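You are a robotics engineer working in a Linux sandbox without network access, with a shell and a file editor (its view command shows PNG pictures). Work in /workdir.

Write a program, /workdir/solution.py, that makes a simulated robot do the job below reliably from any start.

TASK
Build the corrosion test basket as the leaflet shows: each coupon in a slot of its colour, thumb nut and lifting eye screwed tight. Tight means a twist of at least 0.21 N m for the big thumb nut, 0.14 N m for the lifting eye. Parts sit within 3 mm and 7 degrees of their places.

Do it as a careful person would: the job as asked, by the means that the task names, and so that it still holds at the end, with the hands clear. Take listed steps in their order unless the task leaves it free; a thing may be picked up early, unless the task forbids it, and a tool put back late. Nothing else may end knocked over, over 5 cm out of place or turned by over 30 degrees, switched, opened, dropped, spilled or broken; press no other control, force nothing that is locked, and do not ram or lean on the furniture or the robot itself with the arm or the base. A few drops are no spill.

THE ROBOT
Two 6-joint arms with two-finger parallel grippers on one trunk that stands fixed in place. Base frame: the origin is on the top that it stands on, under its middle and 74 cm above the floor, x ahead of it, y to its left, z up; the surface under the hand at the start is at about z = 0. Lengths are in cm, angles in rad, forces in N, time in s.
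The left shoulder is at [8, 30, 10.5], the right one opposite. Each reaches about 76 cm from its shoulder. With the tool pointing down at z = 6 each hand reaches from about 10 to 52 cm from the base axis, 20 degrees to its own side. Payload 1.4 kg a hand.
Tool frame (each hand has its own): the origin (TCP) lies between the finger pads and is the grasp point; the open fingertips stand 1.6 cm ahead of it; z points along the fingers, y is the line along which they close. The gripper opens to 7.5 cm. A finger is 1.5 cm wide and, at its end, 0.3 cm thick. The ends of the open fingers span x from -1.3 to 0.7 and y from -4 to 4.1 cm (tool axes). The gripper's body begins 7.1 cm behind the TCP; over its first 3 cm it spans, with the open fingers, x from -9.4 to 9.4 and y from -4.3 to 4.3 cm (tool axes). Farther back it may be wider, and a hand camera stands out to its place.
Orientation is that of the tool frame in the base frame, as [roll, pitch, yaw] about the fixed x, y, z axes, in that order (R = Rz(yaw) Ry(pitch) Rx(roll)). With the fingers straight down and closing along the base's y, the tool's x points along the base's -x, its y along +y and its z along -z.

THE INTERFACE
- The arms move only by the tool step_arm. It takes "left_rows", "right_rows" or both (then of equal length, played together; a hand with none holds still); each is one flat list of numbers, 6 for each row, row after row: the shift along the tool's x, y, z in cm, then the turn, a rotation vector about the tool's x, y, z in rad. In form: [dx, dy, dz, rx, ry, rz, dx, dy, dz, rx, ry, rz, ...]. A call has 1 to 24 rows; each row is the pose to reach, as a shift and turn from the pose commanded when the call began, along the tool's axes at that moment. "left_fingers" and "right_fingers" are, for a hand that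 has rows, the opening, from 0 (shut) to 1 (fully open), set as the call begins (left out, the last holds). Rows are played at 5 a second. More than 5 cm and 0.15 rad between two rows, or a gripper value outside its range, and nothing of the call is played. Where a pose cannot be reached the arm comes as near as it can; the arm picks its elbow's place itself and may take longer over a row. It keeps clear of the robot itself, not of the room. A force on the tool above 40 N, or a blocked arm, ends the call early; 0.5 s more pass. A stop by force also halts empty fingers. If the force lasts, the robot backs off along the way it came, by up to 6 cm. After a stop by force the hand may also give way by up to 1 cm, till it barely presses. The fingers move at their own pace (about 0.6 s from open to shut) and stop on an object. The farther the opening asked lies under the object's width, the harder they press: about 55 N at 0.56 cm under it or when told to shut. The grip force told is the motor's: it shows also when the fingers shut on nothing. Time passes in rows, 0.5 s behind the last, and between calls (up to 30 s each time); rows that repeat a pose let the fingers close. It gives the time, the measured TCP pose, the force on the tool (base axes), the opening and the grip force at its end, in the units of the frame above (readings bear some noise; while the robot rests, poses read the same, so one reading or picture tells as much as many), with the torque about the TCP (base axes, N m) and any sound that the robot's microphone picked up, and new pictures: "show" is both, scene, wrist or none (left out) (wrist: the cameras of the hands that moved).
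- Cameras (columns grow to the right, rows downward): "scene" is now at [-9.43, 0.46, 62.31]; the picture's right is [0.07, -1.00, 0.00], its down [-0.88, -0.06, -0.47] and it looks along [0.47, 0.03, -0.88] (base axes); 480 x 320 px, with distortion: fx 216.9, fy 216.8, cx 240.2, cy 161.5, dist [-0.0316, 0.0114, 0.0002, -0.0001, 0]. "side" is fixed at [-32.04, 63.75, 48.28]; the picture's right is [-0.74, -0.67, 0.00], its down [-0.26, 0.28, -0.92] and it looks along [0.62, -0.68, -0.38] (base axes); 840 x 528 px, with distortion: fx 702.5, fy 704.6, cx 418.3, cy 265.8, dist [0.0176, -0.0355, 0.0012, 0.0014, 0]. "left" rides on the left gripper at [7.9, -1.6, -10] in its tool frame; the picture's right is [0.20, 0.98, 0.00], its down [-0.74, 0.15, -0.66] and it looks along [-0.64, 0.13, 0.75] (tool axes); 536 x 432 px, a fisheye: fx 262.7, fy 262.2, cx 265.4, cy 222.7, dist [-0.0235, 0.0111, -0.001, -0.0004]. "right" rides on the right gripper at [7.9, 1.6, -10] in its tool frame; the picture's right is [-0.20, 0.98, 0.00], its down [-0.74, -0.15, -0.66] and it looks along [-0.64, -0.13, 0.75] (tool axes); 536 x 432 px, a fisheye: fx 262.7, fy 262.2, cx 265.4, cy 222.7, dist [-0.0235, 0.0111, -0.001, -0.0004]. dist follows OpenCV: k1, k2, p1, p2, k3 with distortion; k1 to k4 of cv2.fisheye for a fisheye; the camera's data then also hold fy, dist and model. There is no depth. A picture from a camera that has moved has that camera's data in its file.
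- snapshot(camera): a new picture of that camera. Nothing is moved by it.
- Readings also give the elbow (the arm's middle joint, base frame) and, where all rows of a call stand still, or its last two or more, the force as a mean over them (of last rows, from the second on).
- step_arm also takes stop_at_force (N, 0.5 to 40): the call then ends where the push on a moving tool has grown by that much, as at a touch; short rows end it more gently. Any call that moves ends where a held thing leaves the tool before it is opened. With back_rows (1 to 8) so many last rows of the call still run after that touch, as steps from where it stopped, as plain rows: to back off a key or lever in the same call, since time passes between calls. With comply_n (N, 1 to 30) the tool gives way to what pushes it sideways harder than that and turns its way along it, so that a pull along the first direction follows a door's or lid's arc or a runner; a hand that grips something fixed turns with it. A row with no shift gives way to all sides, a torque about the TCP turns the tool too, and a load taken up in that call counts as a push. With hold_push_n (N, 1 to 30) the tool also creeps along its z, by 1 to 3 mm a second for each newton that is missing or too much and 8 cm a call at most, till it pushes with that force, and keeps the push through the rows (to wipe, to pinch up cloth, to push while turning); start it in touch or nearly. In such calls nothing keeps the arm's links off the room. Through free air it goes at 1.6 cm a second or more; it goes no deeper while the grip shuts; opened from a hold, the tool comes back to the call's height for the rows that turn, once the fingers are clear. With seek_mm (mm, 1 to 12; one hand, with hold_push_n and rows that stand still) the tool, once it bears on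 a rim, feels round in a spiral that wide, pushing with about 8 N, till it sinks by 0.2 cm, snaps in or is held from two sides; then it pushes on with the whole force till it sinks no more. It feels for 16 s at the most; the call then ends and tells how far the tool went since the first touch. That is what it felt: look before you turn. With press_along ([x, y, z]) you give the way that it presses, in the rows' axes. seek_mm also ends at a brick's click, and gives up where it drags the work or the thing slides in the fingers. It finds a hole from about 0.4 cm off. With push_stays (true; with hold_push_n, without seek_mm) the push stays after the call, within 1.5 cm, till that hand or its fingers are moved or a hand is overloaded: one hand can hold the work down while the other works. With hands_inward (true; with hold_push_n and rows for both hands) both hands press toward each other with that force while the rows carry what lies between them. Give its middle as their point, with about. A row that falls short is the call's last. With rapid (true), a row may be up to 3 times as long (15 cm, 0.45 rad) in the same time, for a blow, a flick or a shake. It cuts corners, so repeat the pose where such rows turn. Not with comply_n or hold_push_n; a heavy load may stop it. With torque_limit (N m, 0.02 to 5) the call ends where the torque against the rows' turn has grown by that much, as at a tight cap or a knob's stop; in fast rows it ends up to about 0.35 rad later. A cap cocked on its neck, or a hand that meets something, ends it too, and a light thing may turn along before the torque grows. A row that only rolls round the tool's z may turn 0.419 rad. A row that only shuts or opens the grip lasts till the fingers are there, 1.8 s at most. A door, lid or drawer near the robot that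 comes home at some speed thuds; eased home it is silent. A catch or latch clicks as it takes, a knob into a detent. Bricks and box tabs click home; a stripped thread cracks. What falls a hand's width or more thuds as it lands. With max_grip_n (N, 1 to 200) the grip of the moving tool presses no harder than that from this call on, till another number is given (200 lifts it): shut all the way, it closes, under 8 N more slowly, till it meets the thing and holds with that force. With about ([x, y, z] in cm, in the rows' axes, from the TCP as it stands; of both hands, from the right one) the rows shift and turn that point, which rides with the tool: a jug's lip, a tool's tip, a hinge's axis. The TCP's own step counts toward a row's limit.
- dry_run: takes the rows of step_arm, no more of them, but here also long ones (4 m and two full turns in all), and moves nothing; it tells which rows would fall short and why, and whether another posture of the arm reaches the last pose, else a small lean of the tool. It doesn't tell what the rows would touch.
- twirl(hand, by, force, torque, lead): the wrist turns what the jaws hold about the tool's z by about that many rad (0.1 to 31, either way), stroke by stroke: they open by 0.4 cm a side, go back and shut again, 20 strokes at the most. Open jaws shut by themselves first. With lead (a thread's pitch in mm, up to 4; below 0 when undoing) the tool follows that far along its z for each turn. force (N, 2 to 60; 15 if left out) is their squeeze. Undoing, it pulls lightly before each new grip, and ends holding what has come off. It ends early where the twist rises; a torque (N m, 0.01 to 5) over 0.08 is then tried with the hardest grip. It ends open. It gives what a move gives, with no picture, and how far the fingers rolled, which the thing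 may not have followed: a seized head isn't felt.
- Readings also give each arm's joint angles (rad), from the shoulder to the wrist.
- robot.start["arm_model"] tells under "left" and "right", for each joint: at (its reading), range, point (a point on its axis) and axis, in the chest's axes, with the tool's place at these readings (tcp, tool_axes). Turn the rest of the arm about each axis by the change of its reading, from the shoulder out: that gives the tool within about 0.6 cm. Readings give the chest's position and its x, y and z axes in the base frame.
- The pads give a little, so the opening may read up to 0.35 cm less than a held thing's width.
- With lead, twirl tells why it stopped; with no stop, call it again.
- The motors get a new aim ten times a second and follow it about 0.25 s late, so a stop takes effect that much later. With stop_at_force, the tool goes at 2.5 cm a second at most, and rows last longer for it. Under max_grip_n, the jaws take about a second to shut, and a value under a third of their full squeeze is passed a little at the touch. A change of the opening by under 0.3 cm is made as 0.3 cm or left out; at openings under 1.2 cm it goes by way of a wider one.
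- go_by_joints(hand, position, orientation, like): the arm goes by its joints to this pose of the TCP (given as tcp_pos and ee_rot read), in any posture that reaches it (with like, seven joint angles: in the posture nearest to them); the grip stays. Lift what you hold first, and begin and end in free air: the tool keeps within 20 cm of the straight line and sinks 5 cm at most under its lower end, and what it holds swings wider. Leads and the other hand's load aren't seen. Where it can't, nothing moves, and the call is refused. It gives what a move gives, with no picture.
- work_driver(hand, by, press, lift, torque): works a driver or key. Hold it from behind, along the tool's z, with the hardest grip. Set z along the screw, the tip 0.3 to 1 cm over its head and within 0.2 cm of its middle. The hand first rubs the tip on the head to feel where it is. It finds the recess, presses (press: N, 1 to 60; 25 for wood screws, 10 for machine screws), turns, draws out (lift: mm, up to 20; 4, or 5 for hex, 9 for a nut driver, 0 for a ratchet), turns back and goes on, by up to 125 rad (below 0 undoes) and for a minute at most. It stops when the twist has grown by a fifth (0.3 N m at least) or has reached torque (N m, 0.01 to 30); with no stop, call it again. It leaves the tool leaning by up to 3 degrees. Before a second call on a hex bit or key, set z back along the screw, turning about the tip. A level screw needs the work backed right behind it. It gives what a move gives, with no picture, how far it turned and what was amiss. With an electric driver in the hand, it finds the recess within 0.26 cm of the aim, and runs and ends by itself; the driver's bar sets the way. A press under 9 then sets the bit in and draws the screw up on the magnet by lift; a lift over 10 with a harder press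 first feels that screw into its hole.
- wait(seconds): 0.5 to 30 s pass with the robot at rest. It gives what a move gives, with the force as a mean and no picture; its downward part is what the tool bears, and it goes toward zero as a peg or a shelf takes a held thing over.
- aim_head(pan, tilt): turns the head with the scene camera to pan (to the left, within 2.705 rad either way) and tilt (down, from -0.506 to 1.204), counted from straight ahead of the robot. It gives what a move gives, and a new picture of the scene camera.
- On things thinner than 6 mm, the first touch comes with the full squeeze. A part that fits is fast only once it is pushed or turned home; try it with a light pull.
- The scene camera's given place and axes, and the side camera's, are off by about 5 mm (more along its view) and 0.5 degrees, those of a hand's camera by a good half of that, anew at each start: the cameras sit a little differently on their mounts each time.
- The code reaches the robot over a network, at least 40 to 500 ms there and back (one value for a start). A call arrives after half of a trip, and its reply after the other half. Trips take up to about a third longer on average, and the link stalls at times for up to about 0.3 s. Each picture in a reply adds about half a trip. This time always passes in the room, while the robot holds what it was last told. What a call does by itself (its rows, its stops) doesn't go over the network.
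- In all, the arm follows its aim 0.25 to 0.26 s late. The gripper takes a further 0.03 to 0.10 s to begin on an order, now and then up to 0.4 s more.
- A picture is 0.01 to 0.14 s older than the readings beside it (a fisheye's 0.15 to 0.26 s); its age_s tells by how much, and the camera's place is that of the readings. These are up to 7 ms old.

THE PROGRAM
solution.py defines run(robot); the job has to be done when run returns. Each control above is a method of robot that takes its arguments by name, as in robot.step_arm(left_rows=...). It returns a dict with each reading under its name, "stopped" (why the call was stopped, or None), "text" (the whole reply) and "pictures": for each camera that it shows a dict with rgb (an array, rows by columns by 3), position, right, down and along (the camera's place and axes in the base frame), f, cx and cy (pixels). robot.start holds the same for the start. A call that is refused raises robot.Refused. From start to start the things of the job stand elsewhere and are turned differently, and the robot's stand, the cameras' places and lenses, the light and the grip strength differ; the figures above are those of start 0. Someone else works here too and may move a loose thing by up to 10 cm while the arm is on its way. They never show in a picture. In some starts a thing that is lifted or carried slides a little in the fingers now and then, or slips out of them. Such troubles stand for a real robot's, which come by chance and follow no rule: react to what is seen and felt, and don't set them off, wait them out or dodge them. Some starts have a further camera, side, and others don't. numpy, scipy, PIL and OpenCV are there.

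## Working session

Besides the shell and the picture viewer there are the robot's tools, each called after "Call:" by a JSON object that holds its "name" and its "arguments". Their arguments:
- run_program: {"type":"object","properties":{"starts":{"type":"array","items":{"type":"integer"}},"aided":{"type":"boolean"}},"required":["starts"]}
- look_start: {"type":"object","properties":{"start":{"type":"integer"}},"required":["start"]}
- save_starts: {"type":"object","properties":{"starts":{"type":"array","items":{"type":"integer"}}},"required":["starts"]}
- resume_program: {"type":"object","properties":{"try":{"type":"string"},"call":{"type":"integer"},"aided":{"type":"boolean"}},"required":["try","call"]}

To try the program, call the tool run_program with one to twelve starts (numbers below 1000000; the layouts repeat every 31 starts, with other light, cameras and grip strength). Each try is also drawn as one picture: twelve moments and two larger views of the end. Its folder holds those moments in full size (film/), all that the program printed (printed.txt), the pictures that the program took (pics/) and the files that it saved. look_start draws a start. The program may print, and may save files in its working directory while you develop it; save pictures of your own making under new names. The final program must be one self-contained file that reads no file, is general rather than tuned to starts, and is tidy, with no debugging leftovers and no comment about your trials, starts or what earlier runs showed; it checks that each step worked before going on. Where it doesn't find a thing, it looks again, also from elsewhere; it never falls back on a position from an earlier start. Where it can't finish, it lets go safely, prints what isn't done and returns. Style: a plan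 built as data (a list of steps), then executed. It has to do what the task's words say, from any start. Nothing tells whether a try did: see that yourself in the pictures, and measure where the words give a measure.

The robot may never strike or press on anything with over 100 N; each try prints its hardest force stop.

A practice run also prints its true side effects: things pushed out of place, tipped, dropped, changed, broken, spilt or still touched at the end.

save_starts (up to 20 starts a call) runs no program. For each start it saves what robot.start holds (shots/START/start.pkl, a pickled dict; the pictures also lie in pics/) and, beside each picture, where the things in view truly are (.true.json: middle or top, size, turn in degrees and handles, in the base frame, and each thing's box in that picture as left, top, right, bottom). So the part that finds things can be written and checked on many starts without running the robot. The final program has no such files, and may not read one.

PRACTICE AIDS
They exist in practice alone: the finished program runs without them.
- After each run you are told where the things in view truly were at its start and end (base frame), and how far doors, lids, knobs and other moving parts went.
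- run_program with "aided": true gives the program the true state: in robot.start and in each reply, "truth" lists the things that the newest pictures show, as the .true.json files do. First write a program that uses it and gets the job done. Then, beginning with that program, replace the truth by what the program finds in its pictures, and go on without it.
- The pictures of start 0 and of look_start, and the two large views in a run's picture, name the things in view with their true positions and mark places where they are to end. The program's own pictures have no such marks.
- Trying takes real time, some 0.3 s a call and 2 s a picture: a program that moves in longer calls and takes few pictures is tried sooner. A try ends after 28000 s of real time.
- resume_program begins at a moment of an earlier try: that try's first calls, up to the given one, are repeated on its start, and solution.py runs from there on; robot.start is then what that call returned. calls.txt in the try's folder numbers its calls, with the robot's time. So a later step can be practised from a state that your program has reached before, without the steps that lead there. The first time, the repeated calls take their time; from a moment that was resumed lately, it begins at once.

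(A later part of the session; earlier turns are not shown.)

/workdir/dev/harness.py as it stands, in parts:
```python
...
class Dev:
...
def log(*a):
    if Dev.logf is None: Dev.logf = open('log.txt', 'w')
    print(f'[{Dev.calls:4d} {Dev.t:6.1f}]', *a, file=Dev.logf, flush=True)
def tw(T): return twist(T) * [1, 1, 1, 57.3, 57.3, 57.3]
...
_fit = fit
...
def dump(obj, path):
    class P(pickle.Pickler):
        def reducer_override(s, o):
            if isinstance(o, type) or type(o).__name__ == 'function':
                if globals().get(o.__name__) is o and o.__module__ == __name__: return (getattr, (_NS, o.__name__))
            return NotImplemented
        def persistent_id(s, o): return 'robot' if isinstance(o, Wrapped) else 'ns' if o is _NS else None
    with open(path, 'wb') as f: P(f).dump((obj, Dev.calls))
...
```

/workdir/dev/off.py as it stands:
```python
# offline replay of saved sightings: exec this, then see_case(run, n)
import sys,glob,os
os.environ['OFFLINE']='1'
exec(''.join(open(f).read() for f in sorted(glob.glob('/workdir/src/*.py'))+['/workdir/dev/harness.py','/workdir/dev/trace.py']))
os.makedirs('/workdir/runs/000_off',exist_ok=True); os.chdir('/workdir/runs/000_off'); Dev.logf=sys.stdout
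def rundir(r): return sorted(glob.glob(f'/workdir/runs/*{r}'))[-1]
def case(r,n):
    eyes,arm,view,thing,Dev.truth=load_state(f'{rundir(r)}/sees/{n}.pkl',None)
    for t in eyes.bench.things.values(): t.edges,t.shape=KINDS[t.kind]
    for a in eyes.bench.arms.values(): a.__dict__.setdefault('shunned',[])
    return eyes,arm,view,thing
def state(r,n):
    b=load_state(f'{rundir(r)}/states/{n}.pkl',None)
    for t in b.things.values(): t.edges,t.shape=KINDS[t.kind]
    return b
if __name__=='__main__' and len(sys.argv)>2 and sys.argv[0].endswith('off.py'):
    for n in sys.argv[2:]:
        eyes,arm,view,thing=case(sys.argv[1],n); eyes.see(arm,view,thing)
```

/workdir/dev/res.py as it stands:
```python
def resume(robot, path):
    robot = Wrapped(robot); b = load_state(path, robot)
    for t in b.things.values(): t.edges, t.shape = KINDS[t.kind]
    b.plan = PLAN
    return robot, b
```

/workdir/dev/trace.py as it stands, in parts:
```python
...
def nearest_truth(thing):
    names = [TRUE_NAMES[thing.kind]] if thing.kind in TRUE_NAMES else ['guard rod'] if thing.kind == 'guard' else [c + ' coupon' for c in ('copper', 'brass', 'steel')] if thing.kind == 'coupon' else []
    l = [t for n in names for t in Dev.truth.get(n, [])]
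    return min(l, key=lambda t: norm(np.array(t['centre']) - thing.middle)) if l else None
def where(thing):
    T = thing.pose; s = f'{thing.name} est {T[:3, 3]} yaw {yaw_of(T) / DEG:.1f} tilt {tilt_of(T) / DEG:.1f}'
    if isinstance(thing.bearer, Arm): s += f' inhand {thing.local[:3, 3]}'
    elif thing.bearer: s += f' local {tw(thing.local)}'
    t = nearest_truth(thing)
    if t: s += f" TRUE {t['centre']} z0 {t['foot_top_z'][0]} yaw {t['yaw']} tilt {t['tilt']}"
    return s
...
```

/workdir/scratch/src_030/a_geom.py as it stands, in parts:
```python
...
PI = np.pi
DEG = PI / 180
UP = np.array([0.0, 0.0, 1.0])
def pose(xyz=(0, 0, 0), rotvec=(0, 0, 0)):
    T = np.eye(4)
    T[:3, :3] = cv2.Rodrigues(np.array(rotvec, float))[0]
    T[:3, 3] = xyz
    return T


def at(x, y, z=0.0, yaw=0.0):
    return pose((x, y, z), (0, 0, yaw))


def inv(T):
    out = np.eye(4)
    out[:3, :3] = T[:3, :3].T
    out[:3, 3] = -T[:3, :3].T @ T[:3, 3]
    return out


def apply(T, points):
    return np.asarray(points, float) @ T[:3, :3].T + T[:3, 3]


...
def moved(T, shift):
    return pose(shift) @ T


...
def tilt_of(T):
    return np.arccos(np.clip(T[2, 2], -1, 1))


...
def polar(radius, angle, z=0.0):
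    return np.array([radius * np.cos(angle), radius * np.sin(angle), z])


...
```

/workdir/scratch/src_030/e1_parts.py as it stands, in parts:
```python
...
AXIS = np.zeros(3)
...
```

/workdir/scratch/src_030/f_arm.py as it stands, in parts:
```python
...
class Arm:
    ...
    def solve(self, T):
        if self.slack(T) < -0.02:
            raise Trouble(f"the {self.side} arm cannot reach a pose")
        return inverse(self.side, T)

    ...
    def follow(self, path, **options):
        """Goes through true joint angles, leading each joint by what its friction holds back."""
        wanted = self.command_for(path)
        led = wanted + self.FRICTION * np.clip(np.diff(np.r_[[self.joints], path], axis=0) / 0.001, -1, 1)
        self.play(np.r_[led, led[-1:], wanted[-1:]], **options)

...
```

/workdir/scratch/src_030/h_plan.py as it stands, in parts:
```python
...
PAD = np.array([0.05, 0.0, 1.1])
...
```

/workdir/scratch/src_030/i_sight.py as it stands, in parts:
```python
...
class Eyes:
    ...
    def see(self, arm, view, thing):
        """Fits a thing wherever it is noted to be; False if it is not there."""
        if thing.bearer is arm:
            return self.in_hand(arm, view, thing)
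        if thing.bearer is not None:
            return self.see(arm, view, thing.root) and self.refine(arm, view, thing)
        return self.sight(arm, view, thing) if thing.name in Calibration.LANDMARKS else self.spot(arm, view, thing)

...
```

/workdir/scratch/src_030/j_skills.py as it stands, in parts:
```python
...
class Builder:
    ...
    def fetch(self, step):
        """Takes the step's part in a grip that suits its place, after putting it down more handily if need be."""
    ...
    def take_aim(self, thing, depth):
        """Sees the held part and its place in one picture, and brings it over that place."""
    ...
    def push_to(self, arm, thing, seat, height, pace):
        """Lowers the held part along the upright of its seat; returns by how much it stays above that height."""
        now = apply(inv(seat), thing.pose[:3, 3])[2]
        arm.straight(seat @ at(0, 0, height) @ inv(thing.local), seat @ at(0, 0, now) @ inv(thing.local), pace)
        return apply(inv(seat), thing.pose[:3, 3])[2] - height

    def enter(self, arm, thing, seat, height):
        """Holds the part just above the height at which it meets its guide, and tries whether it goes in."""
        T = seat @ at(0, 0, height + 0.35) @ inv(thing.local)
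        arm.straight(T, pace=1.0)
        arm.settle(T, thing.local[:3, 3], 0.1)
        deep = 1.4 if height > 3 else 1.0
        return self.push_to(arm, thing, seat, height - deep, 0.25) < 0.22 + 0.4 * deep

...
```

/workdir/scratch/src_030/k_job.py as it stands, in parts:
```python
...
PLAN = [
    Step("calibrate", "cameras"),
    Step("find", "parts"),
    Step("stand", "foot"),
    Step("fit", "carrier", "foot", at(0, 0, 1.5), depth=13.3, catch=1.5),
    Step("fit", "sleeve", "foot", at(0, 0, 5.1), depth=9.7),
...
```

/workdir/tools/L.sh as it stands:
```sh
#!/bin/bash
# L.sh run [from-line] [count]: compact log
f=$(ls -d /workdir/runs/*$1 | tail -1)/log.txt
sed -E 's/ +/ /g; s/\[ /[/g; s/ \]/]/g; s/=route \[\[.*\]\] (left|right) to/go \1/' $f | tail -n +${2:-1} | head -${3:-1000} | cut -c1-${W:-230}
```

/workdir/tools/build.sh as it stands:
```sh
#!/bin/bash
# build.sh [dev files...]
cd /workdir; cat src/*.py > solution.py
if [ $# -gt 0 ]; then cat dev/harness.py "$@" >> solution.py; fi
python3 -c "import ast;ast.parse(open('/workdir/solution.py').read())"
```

```bash
cd /workdir && W=210 tools/L.sh 030_start94 1 5000 | awk '/STATE .* 6 fit coupon 2/{f=1} f' | grep -v "go \(left\|right\)\|=settle\|to 2.20\| fit[0-9]" | head -70;  W=210 tools/L.sh 030_start108 1 5000 | awk '/^\[47[0-9] /{f=1} f' | grep -v " fit[0-9]" | head -40
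```

```text
[124 269.7] STATE 124 6 fit coupon 2
[124 269.7] fit <fit coupon 2>
[124 269.7] .fetch <fit coupon 2>
[124 269.7] ..review
[125 269.7] ..pick coupon 2 grip(2.5 left w0.3 lean 10/10 to carrier)
[127 273.9] ...=see True left rack est [35.7 -8.42 -0.05] yaw -10.8 tilt 0.1
[130 280.5] ...=fingers None tcp [30.08 -4.08 7.36] lean 10 gap 0.22 F [1. -1.3 0.5] lag [-3 -3 -1 0 -2 -2]
[131 283.0] ..=pick None tcp [30.1 -4.06 10.6] lean 10 gap 0.22 F [0.3 0.4 -0.3] lag [-2 -1 1 -1 -2 3]
[131 283.0] .insert coupon 2 1.40 0.00
[131 283.0] ..take_aim coupon 2 1.40
[134 290.3] ...=see True left coupon 2 est [31.04 13.35 6.83] yaw -149.8 tilt 1.3 inhand [1.3 -0.05 6.95] TRUE [30.0, 13.2, 9.8] z0 6.3 yaw 30.0 tilt 1
[134 290.3] ...=see True left foot est [25.58 12.02 0.06] yaw -29.2 tilt 0.1 TRUE [24.3, 11.7, 7.4] z0 0.0 yaw -30.0 tilt 0
[139 300.6] ..=push_to 1.53 to 0.40 rel [-0.11 0.17 1.93 0.98 0.56 -0.06] F [-0.7 0.2 10.3]
[140 301.8] ..take_aim coupon 2 1.40
[142 303.5] ...=see True left coupon 2 est [31.08 13.65 6.26] yaw -149.2 tilt 0.1 inhand [1.3 -0.04 6.95] TRUE [30.0, 13.4, 9.2] z0 5.7 yaw 30.0 tilt 1
[142 303.5] ...=see True left foot est [25.58 12.02 0.06] yaw -29.2 tilt 0.2 TRUE [24.3, 11.7, 7.4] z0 0.0 yaw -30.0 tilt 0
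[147 313.7] ..=push_to 1.50 to 0.40 rel [-0.1 0.03 1.9 0.95 0.51 -0.24] F [0.6 0.3 13.3]
[152 323.0] ..=push_to 1.49 to 0.40 rel [-0.06 -0.03 1.89 0.81 0.22 -0.11] F [0.7 0.2 13.7]
[157 332.2] ..=push_to 1.46 to 0.40 rel [0.02 0.26 1.86 1.36 0.3 0.09] F [-0.6 0.3 16.2]
[162 341.5] ..=push_to 1.46 to 0.40 rel [-0.21 0.33 1.86 1.67 0.87 0.17] F [-1. 1.4 15.]
[165 346.1] ..=push_to 1.44 to 0.40 rel [0.05 0.14 1.84 0.86 0.5 -0.11] F [-1.1 0.6 16.3]
[170 355.2] ..=push_to 1.43 to 0.40 rel [-0.06 0.46 1.83 1.7 0.66 -0.13] F [-0.5 0.2 17.3]
[175 364.3] ..=push_to 1.42 to 0.40 rel [-0.18 0.21 1.82 1.15 0.79 -0.15] F [-1.1 0.6 17.8]
[180 373.3] ..=push_to 1.42 to 0.40 rel [0.13 0.24 1.82 1.35 0.25 -0.2] F [-2.5 0.8 18.3]
[185 382.4] ..=push_to 1.41 to 0.40 rel [-0.21 0.45 1.81 1.55 0.81 0.01] F [-1.5 -0.1 17.5]
[189 389.2] ..=push_to 1.39 to 0.40 rel [0.01 0.01 1.79 0.65 0.48 -0.08] F [-0.5 0.6 19.8]
[194 398.3] ..=push_to 1.40 to 0.40 rel [0.08 0.38 1.8 1.64 0.15 -0.08] F [-1. -0.5 19.2]
[199 407.3] ..=push_to 1.34 to 0.40 rel [-0.26 0.2 1.74 1.05 0.89 0.04] F [-0.5 0.4 20.2]
[204 416.4] ..=push_to 1.37 to 0.40 rel [0.23 -0.06 1.77 0.85 0.11 -0.24] F [-2.1 -0.2 19.8]
[209 425.5] ..=push_to 1.33 to 0.40 rel [-0.1 0.4 1.73 1.54 0.54 0.18] F [-2.2 -1. 20.1]
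[214 434.5] ..=push_to 1.33 to 0.40 rel [-0.11 -0.09 1.73 0.76 0.82 -0.2] F [-0.8 1.2 19.8]
[219 443.6] ..=push_to 1.37 to 0.40 rel [0.33 0.17 1.77 1.13 -0.27 -0.12] F [-3. -0.8 20.3]
[224 452.6] ..=push_to 1.32 to 0.40 rel [-0.27 0.31 1.72 1.21 0.73 0.13] F [-0.2 -0.4 19.4]
[229 461.7] ..=push_to 1.31 to 0.40 rel [0.08 -0.22 1.71 0.19 0.19 -0.18] F [-0.6 0. 19.7]
[234 470.8] ..=push_to 1.32 to 0.40 rel [0.08 0.38 1.72 1.75 0.27 -0.04] F [-1.1 -0.8 18.7]
[239 479.9] ..=push_to 1.28 to 0.40 rel [-0.31 -0.04 1.68 1. 1.06 0.17] F [-2.3 0.4 18.9]
[244 489.0] ..=push_to 1.31 to 0.40 rel [0.33 -0.06 1.71 0.72 -0.28 -0.4] F [-1. -1.3 19.6]
[249 498.0] ..=push_to 1.30 to 0.40 rel [-0.23 0.4 1.7 1.55 0.76 0.3] F [-0.4 0.2 19.1]
[254 507.1] ..=push_to 1.28 to 0.40 rel [-0.04 -0.29 1.68 0.37 0.69 -0.14] F [-0.6 0.1 19.9]
[259 516.1] ..=push_to 1.30 to 0.40 rel [0.29 0.22 1.7 1.41 0.03 -0.1] F [-3.2 -0.5 19.]
[264 525.2] ..=push_to 1.25 to 0.40 rel [-0.41 0.16 1.65 0.88 1.06 0.02] F [-1.6 0.1 18.2]
[269 534.3] ..=push_to 1.26 to 0.40 rel [0.22 -0.27 1.66 0.47 0.09 -0.06] F [-1.3 -0.1 19.9]
[274 543.3] ..=push_to 1.26 to 0.40 rel [-0.04 0.44 1.66 1.53 0.32 0.06] F [-1.3 0. 19.]
[279 552.4] ..=push_to 1.26 to 0.40 rel [-0.26 -0.19 1.66 0.44 0.86 0.03] F [-2.2 0.4 17.5]
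[284 561.7] ..=push_to 1.26 to 0.40 rel [0.46 0.02 1.66 0.95 -0.44 -0.39] F [-1.1 -0.2 17.4]
[285 562.9] TROUBLE the coupon 2 does not go into its place
[285 562.9] recover <fit coupon 2>
[286 564.1] fit <fit coupon 2>
[286 564.1] .fetch <fit coupon 2>
[286 564.1] .insert coupon 2 1.40 0.00
[286 564.1] ..take_aim coupon 2 1.40
[288 565.8] ...=see True left coupon 2 est [30.67 14.81 4.8] yaw -148.9 tilt 3.2 inhand [1.07 -0.07 6.97] TRUE [29.6, 14.4, 7.9] z0 4.3 yaw 31.0 tilt 5
[288 565.8] ...=see True left foot est [25.63 12.05 0.05] yaw -29.4 tilt 0.2 TRUE [24.4, 11.7, 7.4] z0 0.0 yaw -30.0 tilt 0
[293 575.6] ..=push_to 1.39 to 0.40 rel [-0.95 -0.3 1.79 0.23 2.37 0.32] F [1.4 1.5 19.9]
[294 576.8] ..take_aim coupon 2 1.40
[296 578.5] ...=see True left coupon 2 est [29.59 15.13 4.65] yaw -149.3 tilt 3.4 inhand [0.95 -0.03 6.96] TRUE [28.6, 14.8, 7.7] z0 4.2 yaw 30.0 tilt 3
[296 578.5] ...=see True left foot est [25.64 12.02 0.06] yaw -29.4 tilt 0.1 TRUE [24.4, 11.7, 7.4] z0 0.0 yaw -30.0 tilt 0
[301 588.3] ..=push_to 1.34 to 0.40 rel [0.36 -0.14 1.74 0.7 -0.38 -0.09] F [0.1 1. 19.1]
[306 597.3] ..=push_to -0.20 to 0.40 rel [0.26 -0.02 0.2 -0.06 -0.7 0.11] F [0.6 0.8 10.6]
[307 598.7] ..=push_to 0.60 to -0.45 rel [0.26 0.05 0.15 0.42 -0.39 -0.22] F [0.4 1.5 17.8]
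[307 598.7] .let_go coupon 2
[309 601.0] ..=fingers None tcp [28.03 13.71 7.97] lean 8 gap 1.22 F [-0.6 -0.2 0.8] lag [-8 15 9 -15 -2 11]
[311 602.8] ..=see True left foot est [25.51 11.95 0.05] yaw -29.4 tilt 0.2 TRUE [24.4, 11.7, 7.4] z0 0.0 yaw -30.0 tilt 0
[311 602.8] .=see True left coupon 2 est [28.61 13.78 1.96] yaw -149.4 tilt 0.2 local [1.8 3.12 0.4 -0. 0. -120.01] TRUE [27.4, 13.5, 5.5] z0 2.0 yaw 30.0 tilt 0
[311 602.8] STATE 311 7 fit coupon 3
[311 602.8] fit <fit coupon 3>
[311 602.8] .fetch <fit coupon 3>
[311 602.8] ..review
[312 602.8] ..pick coupon 3 grip(2.3 left w0.3 lean 35/35 to carrier)
[315 610.2] ...=see True left rack est [35.79 -8.5 -0.08] yaw -10.8 tilt 0.1
[470 895.6] .=fingers None tcp [25.4 7.39 13.75] lean 0 gap 3.02 F [-1.4 2.5 0.2] lag [1 -1 -1 0 4 1]
[471 897.1] .=sweep None tcp [25.37 7.4 13.76] lean 0 gap 3.02 F [0.4 1.2 -1.1] lag [-4 4 -8 1 5 -34] M 0.17 tw 0.23
[472 898.2] .=sweep None tcp [25.36 7.41 13.76] lean 1 gap 3.02 F [-1.3 -0.8 0.5] lag [-6 1 -4 -3 7 -43] M 0.29 tw 0.33
[473 899.4] .=sweep None tcp [25.41 7.41 13.77] lean 0 gap 3.02 F [0.3 1. 0.4] lag [-7 0 -3 -3 3 -51] M 0.33 tw 0.39
[474 900.5] .=fingers None tcp [25.43 7.47 13.78] lean 0 gap 5.22 F [-1.2 -0.3 -1.3] lag [-4 2 -4 0 4 -14]
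[476 902.3] ..=see False left foot est [25.49 7.45 -0.02] yaw 1.4 tilt 0.1 TRUE [26.0, 7.5, 7.4] z0 0.0 yaw -1.0 tilt 0
[476 902.3] .=see False left nut est [25.48 7.44 11.98] yaw -29.6 tilt 0.1 local [0. 0. 12. 0. 0. -31.05] TRUE [26.0, 7.5, 12.7] z0 12.1 yaw -158.0 tilt 0
[476 902.3] .look_at nut [left] 3
[476 902.3] ..go left [23.69 9.51 20.15] lean 20
[478 904.8] ...=see True left foot est [25.71 7.45 -0.] yaw -0.3 tilt 0.1 TRUE [26.0, 7.5, 7.4] z0 0.0 yaw -1.0 tilt 0
[478 904.8] ..=see True left nut est [25.71 7.44 12.] yaw -31.3 tilt 0.1 local [0. 0. 12. 0. 0. -31.05] TRUE [26.0, 7.5, 12.7] z0 12.1 yaw -158.0 tilt 0
[478 904.8] STATE 478 18 fit eye
[478 904.8] fit <fit eye>
[478 904.8] .fetch <fit eye>
[478 904.8] ..review
[479 904.8] ..pick eye grip(1.6 left w2.1 lean 90/90 to None)
[479 904.8] ...go left [13.27 17.89 5.09] lean 20
[482 912.3] ...=see True left eye est [14.21 17.89 1.47] yaw -101.1 tilt 103.0 TRUE [12.4, 18.5, 0.8] z0 -0.7 yaw -100.0 tilt 104
[483 913.5] ! step_arm None | left hand out of reach, approached as far as the arm can: row 2 (row 2: the arm would meet the robot's body; short by 0.7 cm and 0.017 rad)
[483 913.5] TROUBLE the left arm was stopped: out of reach
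[483 913.5] recover <fit eye>
[484 914.6] .=fingers None tcp [13.01 17.86 4.52] lean 20 gap 3.9 F [1.2 -0.4 1.8] lag [1 -1 0 -1 0 -1]
[485 917.0] fit <fit eye>
[485 917.0] .fetch <fit eye>
[485 917.0] ..review
[486 917.0] ..pick eye grip(1.6 left w2.1 lean 80/100 to None)
[486 917.0] ...go left [13.2 17.8 5.33] lean 15
[488 919.1] ...=see True left eye est [14.22 17.96 1.39] yaw -101.3 tilt 103.0 TRUE [12.4, 18.5, 0.8] z0 -0.7 yaw -100.0 tilt 104
[489 921.4] ...=settle None miss [-0.01 -0.15 -0.12] rot [0.43 0.74 0.7] droop [0 0 0 0 0 0]
[490 922.5] ! step_arm None | left hand out of reach, approached as far as the arm can: row 3 (row 3: the arm would meet the robot's body; short by 0.7 cm and 0.0 rad)
[490 922.5] TROUBLE the left arm was stopped: out of reach
[490 922.5] recover <fit eye>
[491 923.7] .=fingers None tcp [13.21 18.02 3.61] lean 15 gap 3.9 F [-0.3 -0.5 1.] lag [0 1 -1 0 0 0]
[492 926.0] fit <fit eye>
[492 926.0] .fetch <fit eye>
[492 926.0] ..review
[493 926.0] ..pick eye grip(1.6 right w2.1 lean -80/80 to None)
[493 926.0] ...go left [8.27 61.97 24.86] lean 28
[496 938.9] ...=route None right to [12.93 17.92 5.18] lean 27
[496 938.9] ...go right [12.93 17.92 5.18] lean 27
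```

```bash
cd /workdir && W=200 tools/L.sh 030_start94 1 5000 | awk '/STATE .* 5 fit coupon 1/{f=1} f' | grep -v "go \(left\|right\)" | head -62; cat tools/fits.py tools/inhand.py
```

```text
[103 222.8] STATE 103 5 fit coupon 1
[103 222.8] fit <fit coupon 1>
[103 222.8] .fetch <fit coupon 1>
[103 222.8] ..review
[104 222.8] ..pick coupon 1 grip(2.5 left w0.3 lean 10/10 to carrier)
[104 222.8] ...=route None right to [8.27 -61.97 24.86] lean 28
[109 244.0] fit56 sight_rack share 0.90 n 367 moved [-0.07 0.04 0.01 -0.15 -0.13 0.04]
[109 244.0] ...=see True left rack est [35.73 -8.43 -0.] yaw -10.8 tilt 0.2
[112 250.7] ...=settle None miss [0.04 0.01 -0.09] rot [0.06 -0.01 -0.08] droop [-2 -2 -2 3 -2 1]
[113 252.9] ...=fingers None tcp [26.01 -3.36 7.34] lean 10 gap 0.22 F [-0.3 -0.7 0.7] lag [-2 -4 0 0 -2 2]
[114 254.9] ..=pick None tcp [26.02 -3.36 10.27] lean 10 gap 0.22 F [-0.4 -0.7 -0.8] lag [-2 -5 -3 3 -2 1]
[114 254.9] .insert coupon 1 1.40 0.00
[114 254.9] ..take_aim coupon 1 1.40
[116 258.4] fit57 in_hand_coupon1 share 0.97 n 34 moved [-0.02 0.01 -0.01 -0.18 -0.13 0.38]
[116 258.4] fit58 in_hand_coupon1 share 1.00 n 35 moved [-0.04 0.02 -0.01 -0.2 -0.26 0.43]
[116 258.4] fit59 in_hand_coupon1 share 1.00 n 34 moved [-0.06 -0. -0. -0.21 -0.06 0.18]
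[116 258.4] fit60 in_hand_coupon1 share 0.97 n 34 moved [-0.02 0.01 -0.01 -0.18 -0.13 0.38]
[116 258.4] fit61 in_hand_coupon1 share 1.00 n 35 moved [-0.04 0.02 -0.01 -0.2 -0.26 0.43]
[116 258.4] fit62 in_hand_coupon1 share 1.00 n 34 moved [-0.06 -0. -0. -0.21 -0.06 0.18]
[116 258.4] ...=see True left coupon 1 est [30.06 7.87 6.28] yaw 150.1 tilt 0.2 inhand [1.02 0.04 6.89] TRUE [28.9, 7.6, 9.8] z0 6.3 yaw -30.0 tilt 0
[116 258.4] fit63 sight_foot share 0.88 n 186 moved [0.01 -0.02 0.06 -0.1 -0.33 0.01]
[116 258.4] ...=see True left foot est [25.51 11.96 0.06] yaw -29.3 tilt 0.3 TRUE [24.3, 11.7, 7.4] z0 0.0 yaw -30.0 tilt 0
[118 261.7] ..=settle None miss [-0.07 -0.05 0.06] rot [-0.04 0.07 0.11] droop [-2 -2 -2 3 -2 1]
[119 264.0] ..=push_to 0.20 to 0.40 rel [-0.01 0.03 0.6 -0.17 0.1 -0.09] F [-0.9 0.4 -0.3]
[120 265.7] ..=push_to 0.48 to -0.45 rel [-0.04 0.05 0.03 0.04 0.23 -0.12] F [0.8 -1.8 3.8]
[120 265.7] .let_go coupon 1
[122 267.9] ..=fingers None tcp [28.45 10.27 8.99] lean 10 gap 1.22 F [0.4 -0.1 0.1] lag [-1 -2 -1 1 -5 0]
[124 269.7] fit64 sight_foot share 0.92 n 229 moved [0.02 -0.04 0.08 -0.31 -0.25 -0.02]
[124 269.7] ..=see True left foot est [25.51 11.94 0.08] yaw -29.4 tilt 0.4 TRUE [24.3, 11.7, 7.4] z0 0.0 yaw -30.0 tilt 0
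[124 269.7] fit65 refine_coupon1 share 0.96 n 22 moved [-0. 0.1 -0.01 1.31 0.53 -1.43]
[124 269.7] .=see True left coupon 1 est [28.64 10.18 1.99] yaw 150.6 tilt 0.4 local [3.6 0. 0.4 0. 0. 180.01] TRUE [27.4, 9.9, 5.5] z0 2.0 yaw -29.0 tilt 0
[124 269.7] STATE 124 6 fit coupon 2
[124 269.7] fit <fit coupon 2>
[124 269.7] .fetch <fit coupon 2>
[124 269.7] ..review
[125 269.7] ..pick coupon 2 grip(2.5 left w0.3 lean 10/10 to carrier)
[127 273.9] fit66 sight_rack share 0.93 n 362 moved [-0.06 0.01 0.13 -0.09 -0.03 0.05]
[127 273.9] ...=see True left rack est [35.7 -8.42 -0.05] yaw -10.8 tilt 0.1
[129 278.3] ...=settle None miss [-0.01 -0.02 -0.04] rot [0.1 0.02 0.01] droop [-2 -4 -1 2 -2 1]
[130 280.5] ...=fingers None tcp [30.08 -4.08 7.36] lean 10 gap 0.22 F [1. -1.3 0.5] lag [-3 -3 -1 0 -2 -2]
[131 283.0] ..=pick None tcp [30.1 -4.06 10.6] lean 10 gap 0.22 F [0.3 0.4 -0.3] lag [-2 -1 1 -1 -2 3]
[131 283.0] .insert coupon 2 1.40 0.00
[131 283.0] ..take_aim coupon 2 1.40
[134 290.3] fit67 in_hand_coupon2 share 0.97 n 34 moved [0.16 -0.03 0.02 0.27 1.22 0.03]
[134 290.3] fit68 in_hand_coupon2 share 0.97 n 35 moved [-0.02 -0.01 -0. 0.06 -0.2 0.37]
[134 290.3] fit69 in_hand_coupon2 share 0.97 n 35 moved [-0.01 0. -0. 0.06 -0.24 0.39]
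[134 290.3] fit70 in_hand_coupon2 share 0.97 n 34 moved [0.16 -0.03 0.02 0.27 1.22 0.03]
[134 290.3] fit71 in_hand_coupon2 share 0.97 n 35 moved [-0.02 -0.01 -0. 0.06 -0.2 0.37]
[134 290.3] fit72 in_hand_coupon2 share 0.97 n 35 moved [-0.01 0. -0. 0.06 -0.24 0.39]
[134 290.3] ...=see True left coupon 2 est [31.04 13.35 6.83] yaw -149.8 tilt 1.3 inhand [1.3 -0.05 6.95] TRUE [30.0, 13.2, 9.8] z0 6.3 yaw 30.0 tilt 1
[134 290.3] fit73 sight_foot share 0.90 n 179 moved [-0. -0.05 0.06 0.14 -0. 0.18]
[134 290.3] ...=see True left foot est [25.58 12.02 0.06] yaw -29.2 tilt 0.1 TRUE [24.3, 11.7, 7.4] z0 0.0 yaw -30.0 tilt 0
[138 298.1] ..=settle None miss [0.15 0.02 0.22] rot [0.17 -0.3 -0.16] droop [-4 1 5 -2 -2 2]
[139 300.6] ..=push_to 1.53 to 0.40 rel [-0.11 0.17 1.93 0.98 0.56 -0.06] F [-0.7 0.2 10.3]
[140 301.8] ..=push_to -0.06 to 2.20 rel [0.07 -0.11 2.14 -0.07 0.05 0.15] F [-0.7 1. -1.5]
[140 301.8] ..take_aim coupon 2 1.40
[142 303.5] fit74 in_hand_coupon2 share 0.94 n 33 moved [0. 0. 0. -0.09 0.02 -0.05]
[142 303.5] fit75 in_hand_coupon2 share 0.97 n 34 moved [-0.04 0.01 -0.01 -0.15 -0.34 0.05]
[142 303.5] fit76 in_hand_coupon2 share 0.97 n 33 moved [0. 0.04 -0.01 0.23 -0.94 0.09]
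[142 303.5] fit77 in_hand_coupon2 share 0.94 n 33 moved [0. 0. 0. -0.09 0.02 -0.05]
[142 303.5] fit78 in_hand_coupon2 share 0.97 n 34 moved [-0.04 0.01 -0.01 -0.15 -0.34 0.05]
[142 303.5] fit79 in_hand_coupon2 share 0.97 n 33 moved [0. 0.04 -0.01 0.23 -0.94 0.09]
import sys,glob
from PIL import Image
run=sorted(glob.glob(f'/workdir/runs/*{sys.argv[1]}*'))[-1]; ids=[]
for a in sys.argv[2:]:
    ids+=list(range(int(a.split('-')[0]),int(a.split('-')[-1])+1))
import os
ims=[Image.open(f'{run}/fits/{i:03d}.jpg') for i in ids if os.path.exists(f'{run}/fits/{i:03d}.jpg')]
S=400 if len(ims)>6 else 520; cols=4 if len(ims)>6 else 3
for i in ims: i.thumbnail((S,S))
rows=[ims[k:k+cols] for k in range(0,len(ims),cols)]
W=Image.new('RGB',(max(sum(i.width for i in r) for r in rows),sum(max(i.height for i in r) for r in rows))); y=0
for r in rows:
    x=0
    for i in r: W.paste(i,(x,y)); x+=i.width
    y+=max(i.height for i in r)
W.save('/workdir/scratch/a.png')
import re,sys,glob
for f in sorted(sum((glob.glob(f'/workdir/runs/{a}*/log.txt') for a in sys.argv[1:]),[])):
    n=0
    for l in open(f):
        m=re.search(r'\[ *(\d+).*=see (\w+) (\w+) (.*) est \[(.*?)\] yaw (\S+) tilt (\S+) inhand \[(.*?)\] TRUE \[(.*?)\] z0 (\S+) yaw (\S+) tilt (\S+)',l)
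        if m:
            n+=1; z=float(m[5].split()[2]); dz=float(m[10])-z; dt=float(m[12])-float(m[7])
            if m[2]=='False' or (float(m[7])<50 and (abs(dz)>.42 or float(m[12])>=3)) or abs(dt)>2.5: print(f.split('/')[-2],m[1],m[2],m[4],'dz %.2f tilt est %s true %s'%(dz,m[7],m[12]),'inhand',m[8])
    print(f.split('/')[-2],n,'in-hand looks')
```

```bash
cd /workdir && cat > dev/d6.py <<'E'
# in-hand statistics: replays all in-hand looks, stores options
exec(open('/workdir/dev/off.py').read().split("if __name__")[0])
import re,io
out=[]
for f in sorted(sum((glob.glob(f'/workdir/runs/{r}_start*/log.txt') for r in sys.argv[2:]),[])):
    d=os.path.dirname(f); have=sorted(int(os.path.basename(x)[:-4]) for x in glob.glob(d+'/sees/*.pkl'))
    txt=open(f,errors='ignore').read()
    ns=sorted({max(h for h in have if h<=int(n)) for n in re.findall(r'fit(\d+) in_hand',txt)}); last=None
    for n in ns:
        eyes,arm,view,thing=case(os.path.basename(d),n); T0=thing.pose; t=nearest_truth(thing)
        if t is None or thing.name==last: continue
        last=thing.name
        frame=arm.pose@pose(PAD); Dev.logf=s=io.StringIO(); opts=[]
        _f=fit
        def rec(view,model,guess,*a,**k):
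            r=_fit(view,model,guess,*a,**k); opts.append((r.share,r.count,tw(inv(frame)@guess),tw(inv(guess)@r.pose),(guess-frame)[2,3])); return r
        fit=rec; ok=eyes.see(arm,view,thing); fit=_f
        h=thing.shape[-1][-1]/2; mid0=apply(T0,h*UP); mid1=apply(thing.pose,h*UP)
        dz=t['centre'][2]-mid0[2] if thing.kind not in('foot','eye') else t['foot_top_z'][0]-T0[2,3]
        out.append(dict(run=os.path.basename(d),n=n,kind=thing.kind,lying=tilt_of(T0)>.3,dz=dz,est=mid1[2]-mid0[2],opts=opts,tilt=t['tilt'],etilt=tilt_of(thing.pose)/DEG,ok=ok,shift=(thing.pose-T0)[:3,3]))
pickle.dump(out,open(f'/workdir/scratch/{sys.argv[1]}.pkl','wb'))
E
export OMP_NUM_THREADS=1 OPENBLAS_NUM_THREADS=1; (python3 dev/d6.py ih29 029 &) ; time python3 dev/d6.py ih30 030; sleep 10
python3 - <<'E'
import pickle,numpy as np
np.set_printoptions(precision=2,suppress=True,linewidth=200)
D=pickle.load(open('/workdir/scratch/ih29.pkl','rb'))+pickle.load(open('/workdir/scratch/ih30.pkl','rb'))
for k in ['foot','carrier','sleeve','coupon','guard','keeper','washer','nut','eye']:
    L=[d for d in D if d['kind']==k and not d['lying']]
    dz=np.array([d['dz'] for d in L]); print(k,len(L),'dz med %.2f mad %.2f'%(np.median(dz),np.median(abs(dz-np.median(dz)))*1.48))
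    for d in L:
        if abs(d['dz']-np.median(dz))>.25 or abs(d['est'])>.15 or np.hypot(*d['shift'][:2])>.25:
            o=d['opts']; v=0 if max(x[0] for x in o[:3])>=max(x[0] for x in o[3:])-.1 else 3
            print('  ',d['run'][4:],d['n'],'dz %.2f est %.2f xy %.2f tilt %d/%.1f'%(d['dz'],d['est'],np.hypot(*d['shift'][:2]),d['tilt'],d['etilt']),'| %.2f'%o[v][0],o[v][3][[0,2,4]],'| sunk %.2f %.2f'%(o[v+1][4],o[v+1][0]),o[v+1][3][[0,2,4]],'| slid %.2f'%o[v+2][0])
E
```

```text
foot 18 dz med -0.19 mad 0.13
   start102 21 dz -0.88 est -0.08 xy 1.24 tilt 4/6.1 | 0.38 [-0.04  0.04 -2.45] | sunk 0.00 0.38 [-0.04  0.04 -2.45] | slid 0.88
   start113 20 dz -1.21 est 0.09 xy 1.93 tilt 7/7.6 | 0.24 [ 0.05  0.07 -3.52] | sunk 0.10 0.20 [-0.02  0.05 -2.45] | slid 0.76
carrier 22 dz med -0.20 mad 0.20
   start101 33 dz -0.21 est -0.21 xy 0.01 tilt 1/0.8 | 0.98 [-0.11  0.18  0.81] | sunk -0.20 0.97 [-0.03  0.    0.82] | slid 0.97
   start107 32 dz -0.51 est -0.01 xy 0.02 tilt 0/0.4 | 0.95 [-0.01  0.01 -0.23] | sunk -0.05 0.95 [ 0.01 -0.03 -0.23] | slid 0.95
sleeve 22 dz med -0.03 mad 0.21
   start63 40 dz -0.44 est 0.04 xy 0.04 tilt 0/0.2 | 0.62 [ 0.   -0.04 -0.  ] | sunk 0.00 0.62 [ 0.   -0.04 -0.  ] | slid 0.62
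   start75 37 dz -0.73 est -0.01 xy 0.13 tilt 2/1.2 | 0.61 [0.07 0.05 0.89] | sunk 0.10 0.64 [0.06 0.08 0.82] | slid 0.61
   start108 43 dz 0.69 est 0.03 xy 0.03 tilt 0/0.5 | 0.78 [ 0.05 -0.01 -0.15] | sunk 0.10 0.75 [ 0.03  0.02 -0.18] | slid 0.61
   start94 40 dz -0.65 est -0.07 xy 0.14 tilt 1/0.7 | 0.76 [-0.16 -0.02  0.03] | sunk 0.20 0.74 [-0.16 -0.    0.01] | slid 0.81
   start96 28 dz -0.46 est -0.06 xy 0.16 tilt 1/0.8 | 0.68 [-0.12  0.   -0.85] | sunk -0.40 0.68 [-0.09 -0.06 -0.81] | slid 0.56
coupon 128 dz med -0.04 mad 0.15
   start68 59 dz -0.02 est -0.03 xy 0.28 tilt 1/0.6 | 0.97 [0.17 0.02 1.06] | sunk -0.55 0.95 [ 0.03 -0.01  0.11] | slid 0.92
   start68 86 dz -0.21 est 0.01 xy 0.39 tilt 2/1.4 | 0.61 [ 0.26 -0.01  0.5 ] | sunk -0.60 0.44 [-0.02  0.   -0.01] | slid 0.64
   start70 83 dz 0.36 est 0.00 xy 0.04 tilt 1/0.7 | 0.94 [-0.02  0.   -0.19] | sunk 0.15 0.94 [0.02 0.01 0.17] | slid 0.97
   start72 73 dz 0.22 est 0.01 xy 0.09 tilt 1/0.8 | 0.91 [-0.05 -0.   -0.3 ] | sunk 0.20 0.91 [-0.    0.01  0.05] | slid 0.91
   start72 83 dz 0.24 est 0.01 xy 0.02 tilt 1/0.6 | 1.00 [-0.02 -0.    0.28] | sunk -0.05 1.00 [-0.03 -0.01  0.13] | slid 1.00
   start74 61 dz -0.98 est -1.06 xy 0.09 tilt 1/0.7 | 0.67 [-0.02 -0.    0.04] | sunk -1.05 0.93 [-0.    0.02 -0.69] | slid 0.90
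   start101 71 dz 0.22 est -0.01 xy 0.04 tilt 2/0.4 | 0.94 [0.01 0.01 0.15] | sunk -0.30 0.94 [-0.05 -0.01 -0.74] | slid 0.94
   start101 88 dz 0.21 est -0.24 xy 0.05 tilt 1/0.8 | 0.92 [0.06 0.   0.31] | sunk -0.25 0.97 [-0.01 -0.01 -0.38] | slid 0.97
   start101 118 dz -0.54 est 0.04 xy 0.08 tilt 1/0.4 | 0.83 [-0.07 -0.   -0.13] | sunk 0.10 0.83 [-0.01  0.01  0.17] | slid 0.80
   start107 126 dz 0.46 est 0.03 xy 0.08 tilt 1/0.4 | 0.94 [-0.04 -0.   -0.49] | sunk -0.70 0.66 [ 0.04 -0.    0.25] | slid 0.97
   start113 69 dz -0.04 est -0.50 xy 0.02 tilt 0/0.4 | 0.77 [0.12 0.01 1.13] | sunk -0.50 0.83 [ 0.01  0.   -0.16] | slid 0.77
   start114 73 dz 0.21 est 0.01 xy 0.05 tilt 1/0.6 | 0.91 [-0.04  0.   -0.05] | sunk 0.05 0.91 [-0.03  0.    0.06] | slid 0.92
   start94 67 dz -0.57 est -0.05 xy 0.29 tilt 1/1.3 | 0.97 [0.16 0.02 1.22] | sunk -0.60 0.97 [-0.02 -0.   -0.2 ] | slid 0.97
   start94 119 dz -0.30 est 0.03 xy 0.04 tilt 1/0.6 | 0.97 [-0.05 -0.    0.01] | sunk 0.10 0.97 [0.01 0.   0.32] | slid 0.97
   start96 39 dz -0.20 est -0.01 xy 0.28 tilt 0/1.2 | 0.81 [0.1  0.   1.69] | sunk -0.25 0.78 [0.07 0.01 0.86] | slid 0.94
guard 63 dz med 0.04 mad 0.13
   start63 139 dz -0.22 est 0.03 xy 0.15 tilt 2/1.6 | 0.85 [ 0.09 -0.    0.58] | sunk -0.65 0.68 [-0.01 -0.02  0.83] | slid 0.85
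   start68 201 dz -0.24 est -0.00 xy 0.16 tilt 0/1.4 | 0.85 [-0.03  0.01 -1.03] | sunk 0.05 0.85 [ 0.    0.02 -1.17] | slid 0.70
   start91 136 dz -0.26 est 0.00 xy 0.03 tilt 0/0.1 | 0.79 [-0.02 -0.01  0.32] | sunk -0.45 0.80 [-0.12 -0.03  0.63] | slid 0.81
   start101 128 dz 0.34 est 0.02 xy 0.02 tilt 0/0.6 | 0.96 [-0.01 -0.01  0.08] | sunk -0.15 0.96 [-0.14 -0.05  0.46] | slid 0.81
   start102 143 dz -0.05 est -0.19 xy 0.10 tilt 1/1.0 | 0.74 [ 0.02 -0.   -0.11] | sunk -0.20 0.86 [-0.03 -0.   -0.59] | slid 0.82
   start107 153 dz 0.14 est 0.19 xy 0.07 tilt 0/0.6 | 0.69 [-0.03  0.02 -0.88] | sunk 0.20 0.88 [-0.12 -0.    0.59] | slid 0.80
   start110 141 dz -0.04 est -0.21 xy 0.06 tilt 1/1.3 | 0.60 [-0.01  0.01  0.38] | sunk -0.25 0.68 [-0.17 -0.04  1.09] | slid 0.65
   start114 116 dz 0.08 est -0.17 xy 0.12 tilt 1/0.9 | 0.46 [ 0.09  0.06 -1.25] | sunk -0.15 0.54 [-0.03  0.02 -0.71] | slid 0.48
   start114 128 dz -0.22 est 0.01 xy 0.03 tilt 1/0.4 | 0.80 [-0.01 -0.01 -0.14] | sunk -0.30 0.73 [-0.08 -0.03 -0.64] | slid 0.80
   start94 155 dz -0.35 est 0.01 xy 0.06 tilt 1/0.9 | 0.82 [ 0.01 -0.01  0.49] | sunk -0.40 0.81 [-0.09 -0.03  0.8 ] | slid 0.82
keeper 21 dz med -0.01 mad 0.11
   start74 150 dz -0.92 est -0.53 xy 0.23 tilt 2/1.1 | 0.16 [ 0.25  0.01 -2.96] | sunk -0.70 0.73 [ 0.12 -0.22  1.26] | slid 0.73
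   start101 165 dz 0.25 est 0.03 xy 0.07 tilt 0/0.2 | 0.79 [-0.08 -0.    0.18] | sunk 0.10 0.78 [-0.05  0.09  0.2 ] | slid 0.79
washer 21 dz med 0.06 mad 0.08
   start68 221 dz 0.11 est -0.17 xy 0.04 tilt 1/1.2 | 0.59 [ 0.11  0.01 -1.03] | sunk -0.20 0.67 [-0.03 -0.03 -1.48] | slid 0.63
   start101 175 dz -0.36 est 0.12 xy 0.14 tilt 1/0.3 | 0.70 [-0.17 -0.06 -0.47] | sunk 0.20 0.67 [-0.01 -0.01  0.02] | slid 0.67
   start107 185 dz -0.21 est 0.11 xy 0.17 tilt 0/0.5 | 0.75 [-0.19 -0.05 -0.57] | sunk 0.20 0.74 [-0.03  0.   -0.09] | slid 0.75
nut 21 dz med 0.03 mad 0.10
eye 11 dz med -0.12 mad 0.30
   start68 244 dz 0.27 est 0.11 xy 0.32 tilt 0/4.2 | 0.71 [-0.12  0.06 -4.54] | sunk 0.10 0.69 [-0.04  0.04  0.38] | slid 0.68
   start72 181 dz -0.56 est 0.06 xy 0.05 tilt 1/1.7 | 0.74 [-0.08  0.1   1.46] | sunk 0.00 0.74 [-0.08  0.1   1.46] | slid 0.71
   start111 224 dz 0.24 est 0.06 xy 0.25 tilt 1/2.7 | 0.64 [-0.03 -0.1  -0.28] | sunk 0.15 0.72 [ 0.11 -0.11  2.28] | slid 0.73
   start112 194 dz -0.24 est -0.11 xy 0.27 tilt 1/2.4 | 0.77 [ 0.13 -0.13  2.13] | sunk -0.10 0.79 [ 0.03 -0.15  2.13] | slid 0.79
   start94 210 dz -0.53 est -0.13 xy 0.30 tilt 5/3.1 | 0.62 [ 0.13 -0.12  1.43] | sunk -0.05 0.62 [ 0.08 -0.12  1.46] | slid 0.56
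real	0m56.873s
user	0m54.197s
sys	0m1.487s
```

```bash
cd /workdir && cat > dev/x.py <<'E'
def run(robot):
    robot, b = resume(robot, '/workdir/runs/030_start112/states/483.pkl')
    step = PLAN[18]; b.fetch(step); thing = b.things['eye']; arm = thing.bearer
    seat, base = thing.target
    def height(goal): return apply(inv(goal), thing.pose[:3, 3])[2]
    def rub(goal, h, load, r):
        T = goal @ at(0, 0, h) @ inv(thing.local)
        arm.load -= load
        arm.follow([arm.solve(moved(T, s)) for s in [polar(r, i * PI / 3) for i in range(12)] + [AXIS]])
        arm.load += load
        return height(goal)
    b.take_aim(thing, .7)
    print('tool z', arm.pose[:3, 2])
    for rep in range(2):
        b.take_aim(thing, .7)
        for dy in (.3, .15, 0, -.15, -.3):
            row = ''
            for dx in (-.3, -.15, 0, .15, .3):
                goal = moved(base.pose @ seat, (dx, dy, 0))
                b.enter(arm, thing, goal, .7); z0 = height(goal)
                z1 = rub(goal, -.3, 0, .12) if rep == 0 else rub(goal, 0.0, 2.0, .15)
                row += f' {z0:5.2f}>{z1:5.2f}'
                b.push_to(arm, thing, goal, 1.6, .6)
            print(row)
        robot.snapshot(camera=arm.side); print(where(thing), where(base))
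E
tools/build.sh dev/trace.py dev/r1.py dev/res.py dev/x.py; sed -n 480,486p runs/030_start112/calls.txt | cut -c1-100
```

```text
480 913.3 s step_arm
481 914.5 s step_arm
482 916.4 s step_arm
483 916.5 s snapshot
484 916.9 s snapshot
485 922.5 s step_arm
486 924.5 s step_arm
```

Call:
{"name": "resume_program", "arguments": {"try": "030_start112", "call": 483, "aided": true}}

```text
start 112: the program ran to its end; ended at 1547 s after 293 calls; force stops 0; side effects: basket eye is still touched; picture: runs/031_start112/film.png
truly, at the start (base frame, cm): basket foot middle [39.8, 26.1, 7.4], turned 13.0 degrees; slotted carrier middle [13.0, 11.6, 1.8], turned -163.0 degrees; keeper disc middle [41.4, 4.1, 1.2], turned -170.0 degrees; copper coupon middle [26.1, -7.8, 3.9], turned -89.0 degrees; brass coupon middle [42.9, -7.6, 3.9], turned -89.0 degrees; steel coupon middle [34.5, -7.7, 3.9], turned -89.0 degrees; copper coupon middle [38.7, -7.7, 3.9], turned -89.0 degrees; brass coupon middle [30.3, -7.8, 3.9], turned -89.0 degrees; steel coupon middle [47.1, -7.6, 3.9], turned -89.0 degrees; guard rod middle [38.7, -13.9, 4.5], turned -89.0 degrees; guard rod middle [42.9, -13.8, 4.5], turned -89.0 degrees; guard rod middle [47.1, -13.8, 4.5], turned -89.0 degrees; spacer sleeve middle [32.7, -20.3, 2.0], turned 22.0 degrees; thick washer middle [26.1, -14.0, 3.1], turned -89.0 degrees; big thumb nut middle [26.1, 10.9, 0.7], turned -75.0 degrees; lifting eye middle [19.0, -1.0, 0.8], turned -143.0 degrees
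truly, at the end (base frame, cm): basket foot middle [31.5, 19.7, 7.4], turned -24.0 degrees; slotted carrier middle [31.6, 19.7, 3.4], turned -25.0 degrees; keeper disc middle [31.5, 19.7, 10.4], turned -145.0 degrees; copper coupon middle [34.8, 18.1, 5.5], turned -25.0 degrees; brass coupon middle [28.6, 17.6, 5.5], turned 35.0 degrees; steel coupon middle [31.2, 23.3, 5.5], turned -85.0 degrees; copper coupon middle [28.3, 21.2, 5.5], turned -25.0 degrees; brass coupon middle [34.5, 21.8, 5.5], turned 35.0 degrees; steel coupon middle [31.9, 16.2, 5.5], turned -85.0 degrees; guard rod middle [33.5, 23.9, 6.1], turned -129.0 degrees; guard rod middle [27.0, 19.3, 6.1], turned -85.0 degrees; guard rod middle [34.2, 16.0, 6.1], turned -85.0 degrees; spacer sleeve middle [31.5, 19.7, 7.2], turned 42.0 degrees; thick washer middle [31.6, 19.8, 11.8], turned -115.0 degrees; big thumb nut middle [31.5, 19.7, 12.7], turned 145.0 degrees; lifting eye middle [32.0, 19.4, 17.3], turned 112.0 degrees
tool z [ 0.92  0.37 -0.17]
  0.68> 0.68  0.58> 0.55  0.29>-0.07  0.67> 0.66  0.66> 0.68
  0.58> 0.35  0.54> 0.54  0.42>-0.07  0.72> 0.68  0.68> 0.68
  0.63> 0.56  0.59> 0.23  0.45>-0.04  0.69> 0.68  0.66> 0.69
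  0.59> 0.56  0.62> 0.21  0.70> 0.70  0.66> 0.68  0.70> 0.69
  0.68> 0.69  0.65> 0.68  0.70> 0.66  0.69> 0.71  0.67> 0.71
eye est [32.22 19.56 15.41] yaw 110.2 tilt 0.4 inhand [ 3.17 -0.06  1.54] TRUE [31.9, 19.4, 17.8] z0 15.4 yaw 111.0 tilt 1 foot est [31.9  19.66  0.06] yaw -25.0 tilt 0.4 TRUE [31.5, 19.7, 7.4] z0 0.0 yaw -24.0 tilt 0
  0.68>-0.02  0.67>-0.01  0.78> 0.73  0.76> 0.72  0.77> 0.73
  0.68>-0.03  0.63>-0.02  0.65>-0.00  0.78> 0.74  0.80> 0.77
  0.68>-0.01  0.70> 0.03  0.36> 0.00  0.78> 0.72  0.76> 0.72
  0.69> 0.00  0.61> 0.01  0.65> 0.00  0.78> 0.74  0.76> 0.72
  0.67> 0.01  0.66> 0.57  0.75> 0.70  0.78> 0.74  0.76> 0.73
eye est [32.35 19.42 14.93] yaw 109.6 tilt 1.3 inhand [ 3.19 -0.07  1.48] TRUE [32.0, 19.4, 17.3] z0 14.9 yaw 112.0 tilt 1 foot est [32.02 19.65 -0.01] yaw -24.9 tilt 0.5 TRUE [31.5, 19.7, 7.4] z0 0.0 yaw -24.0 tilt 0
```

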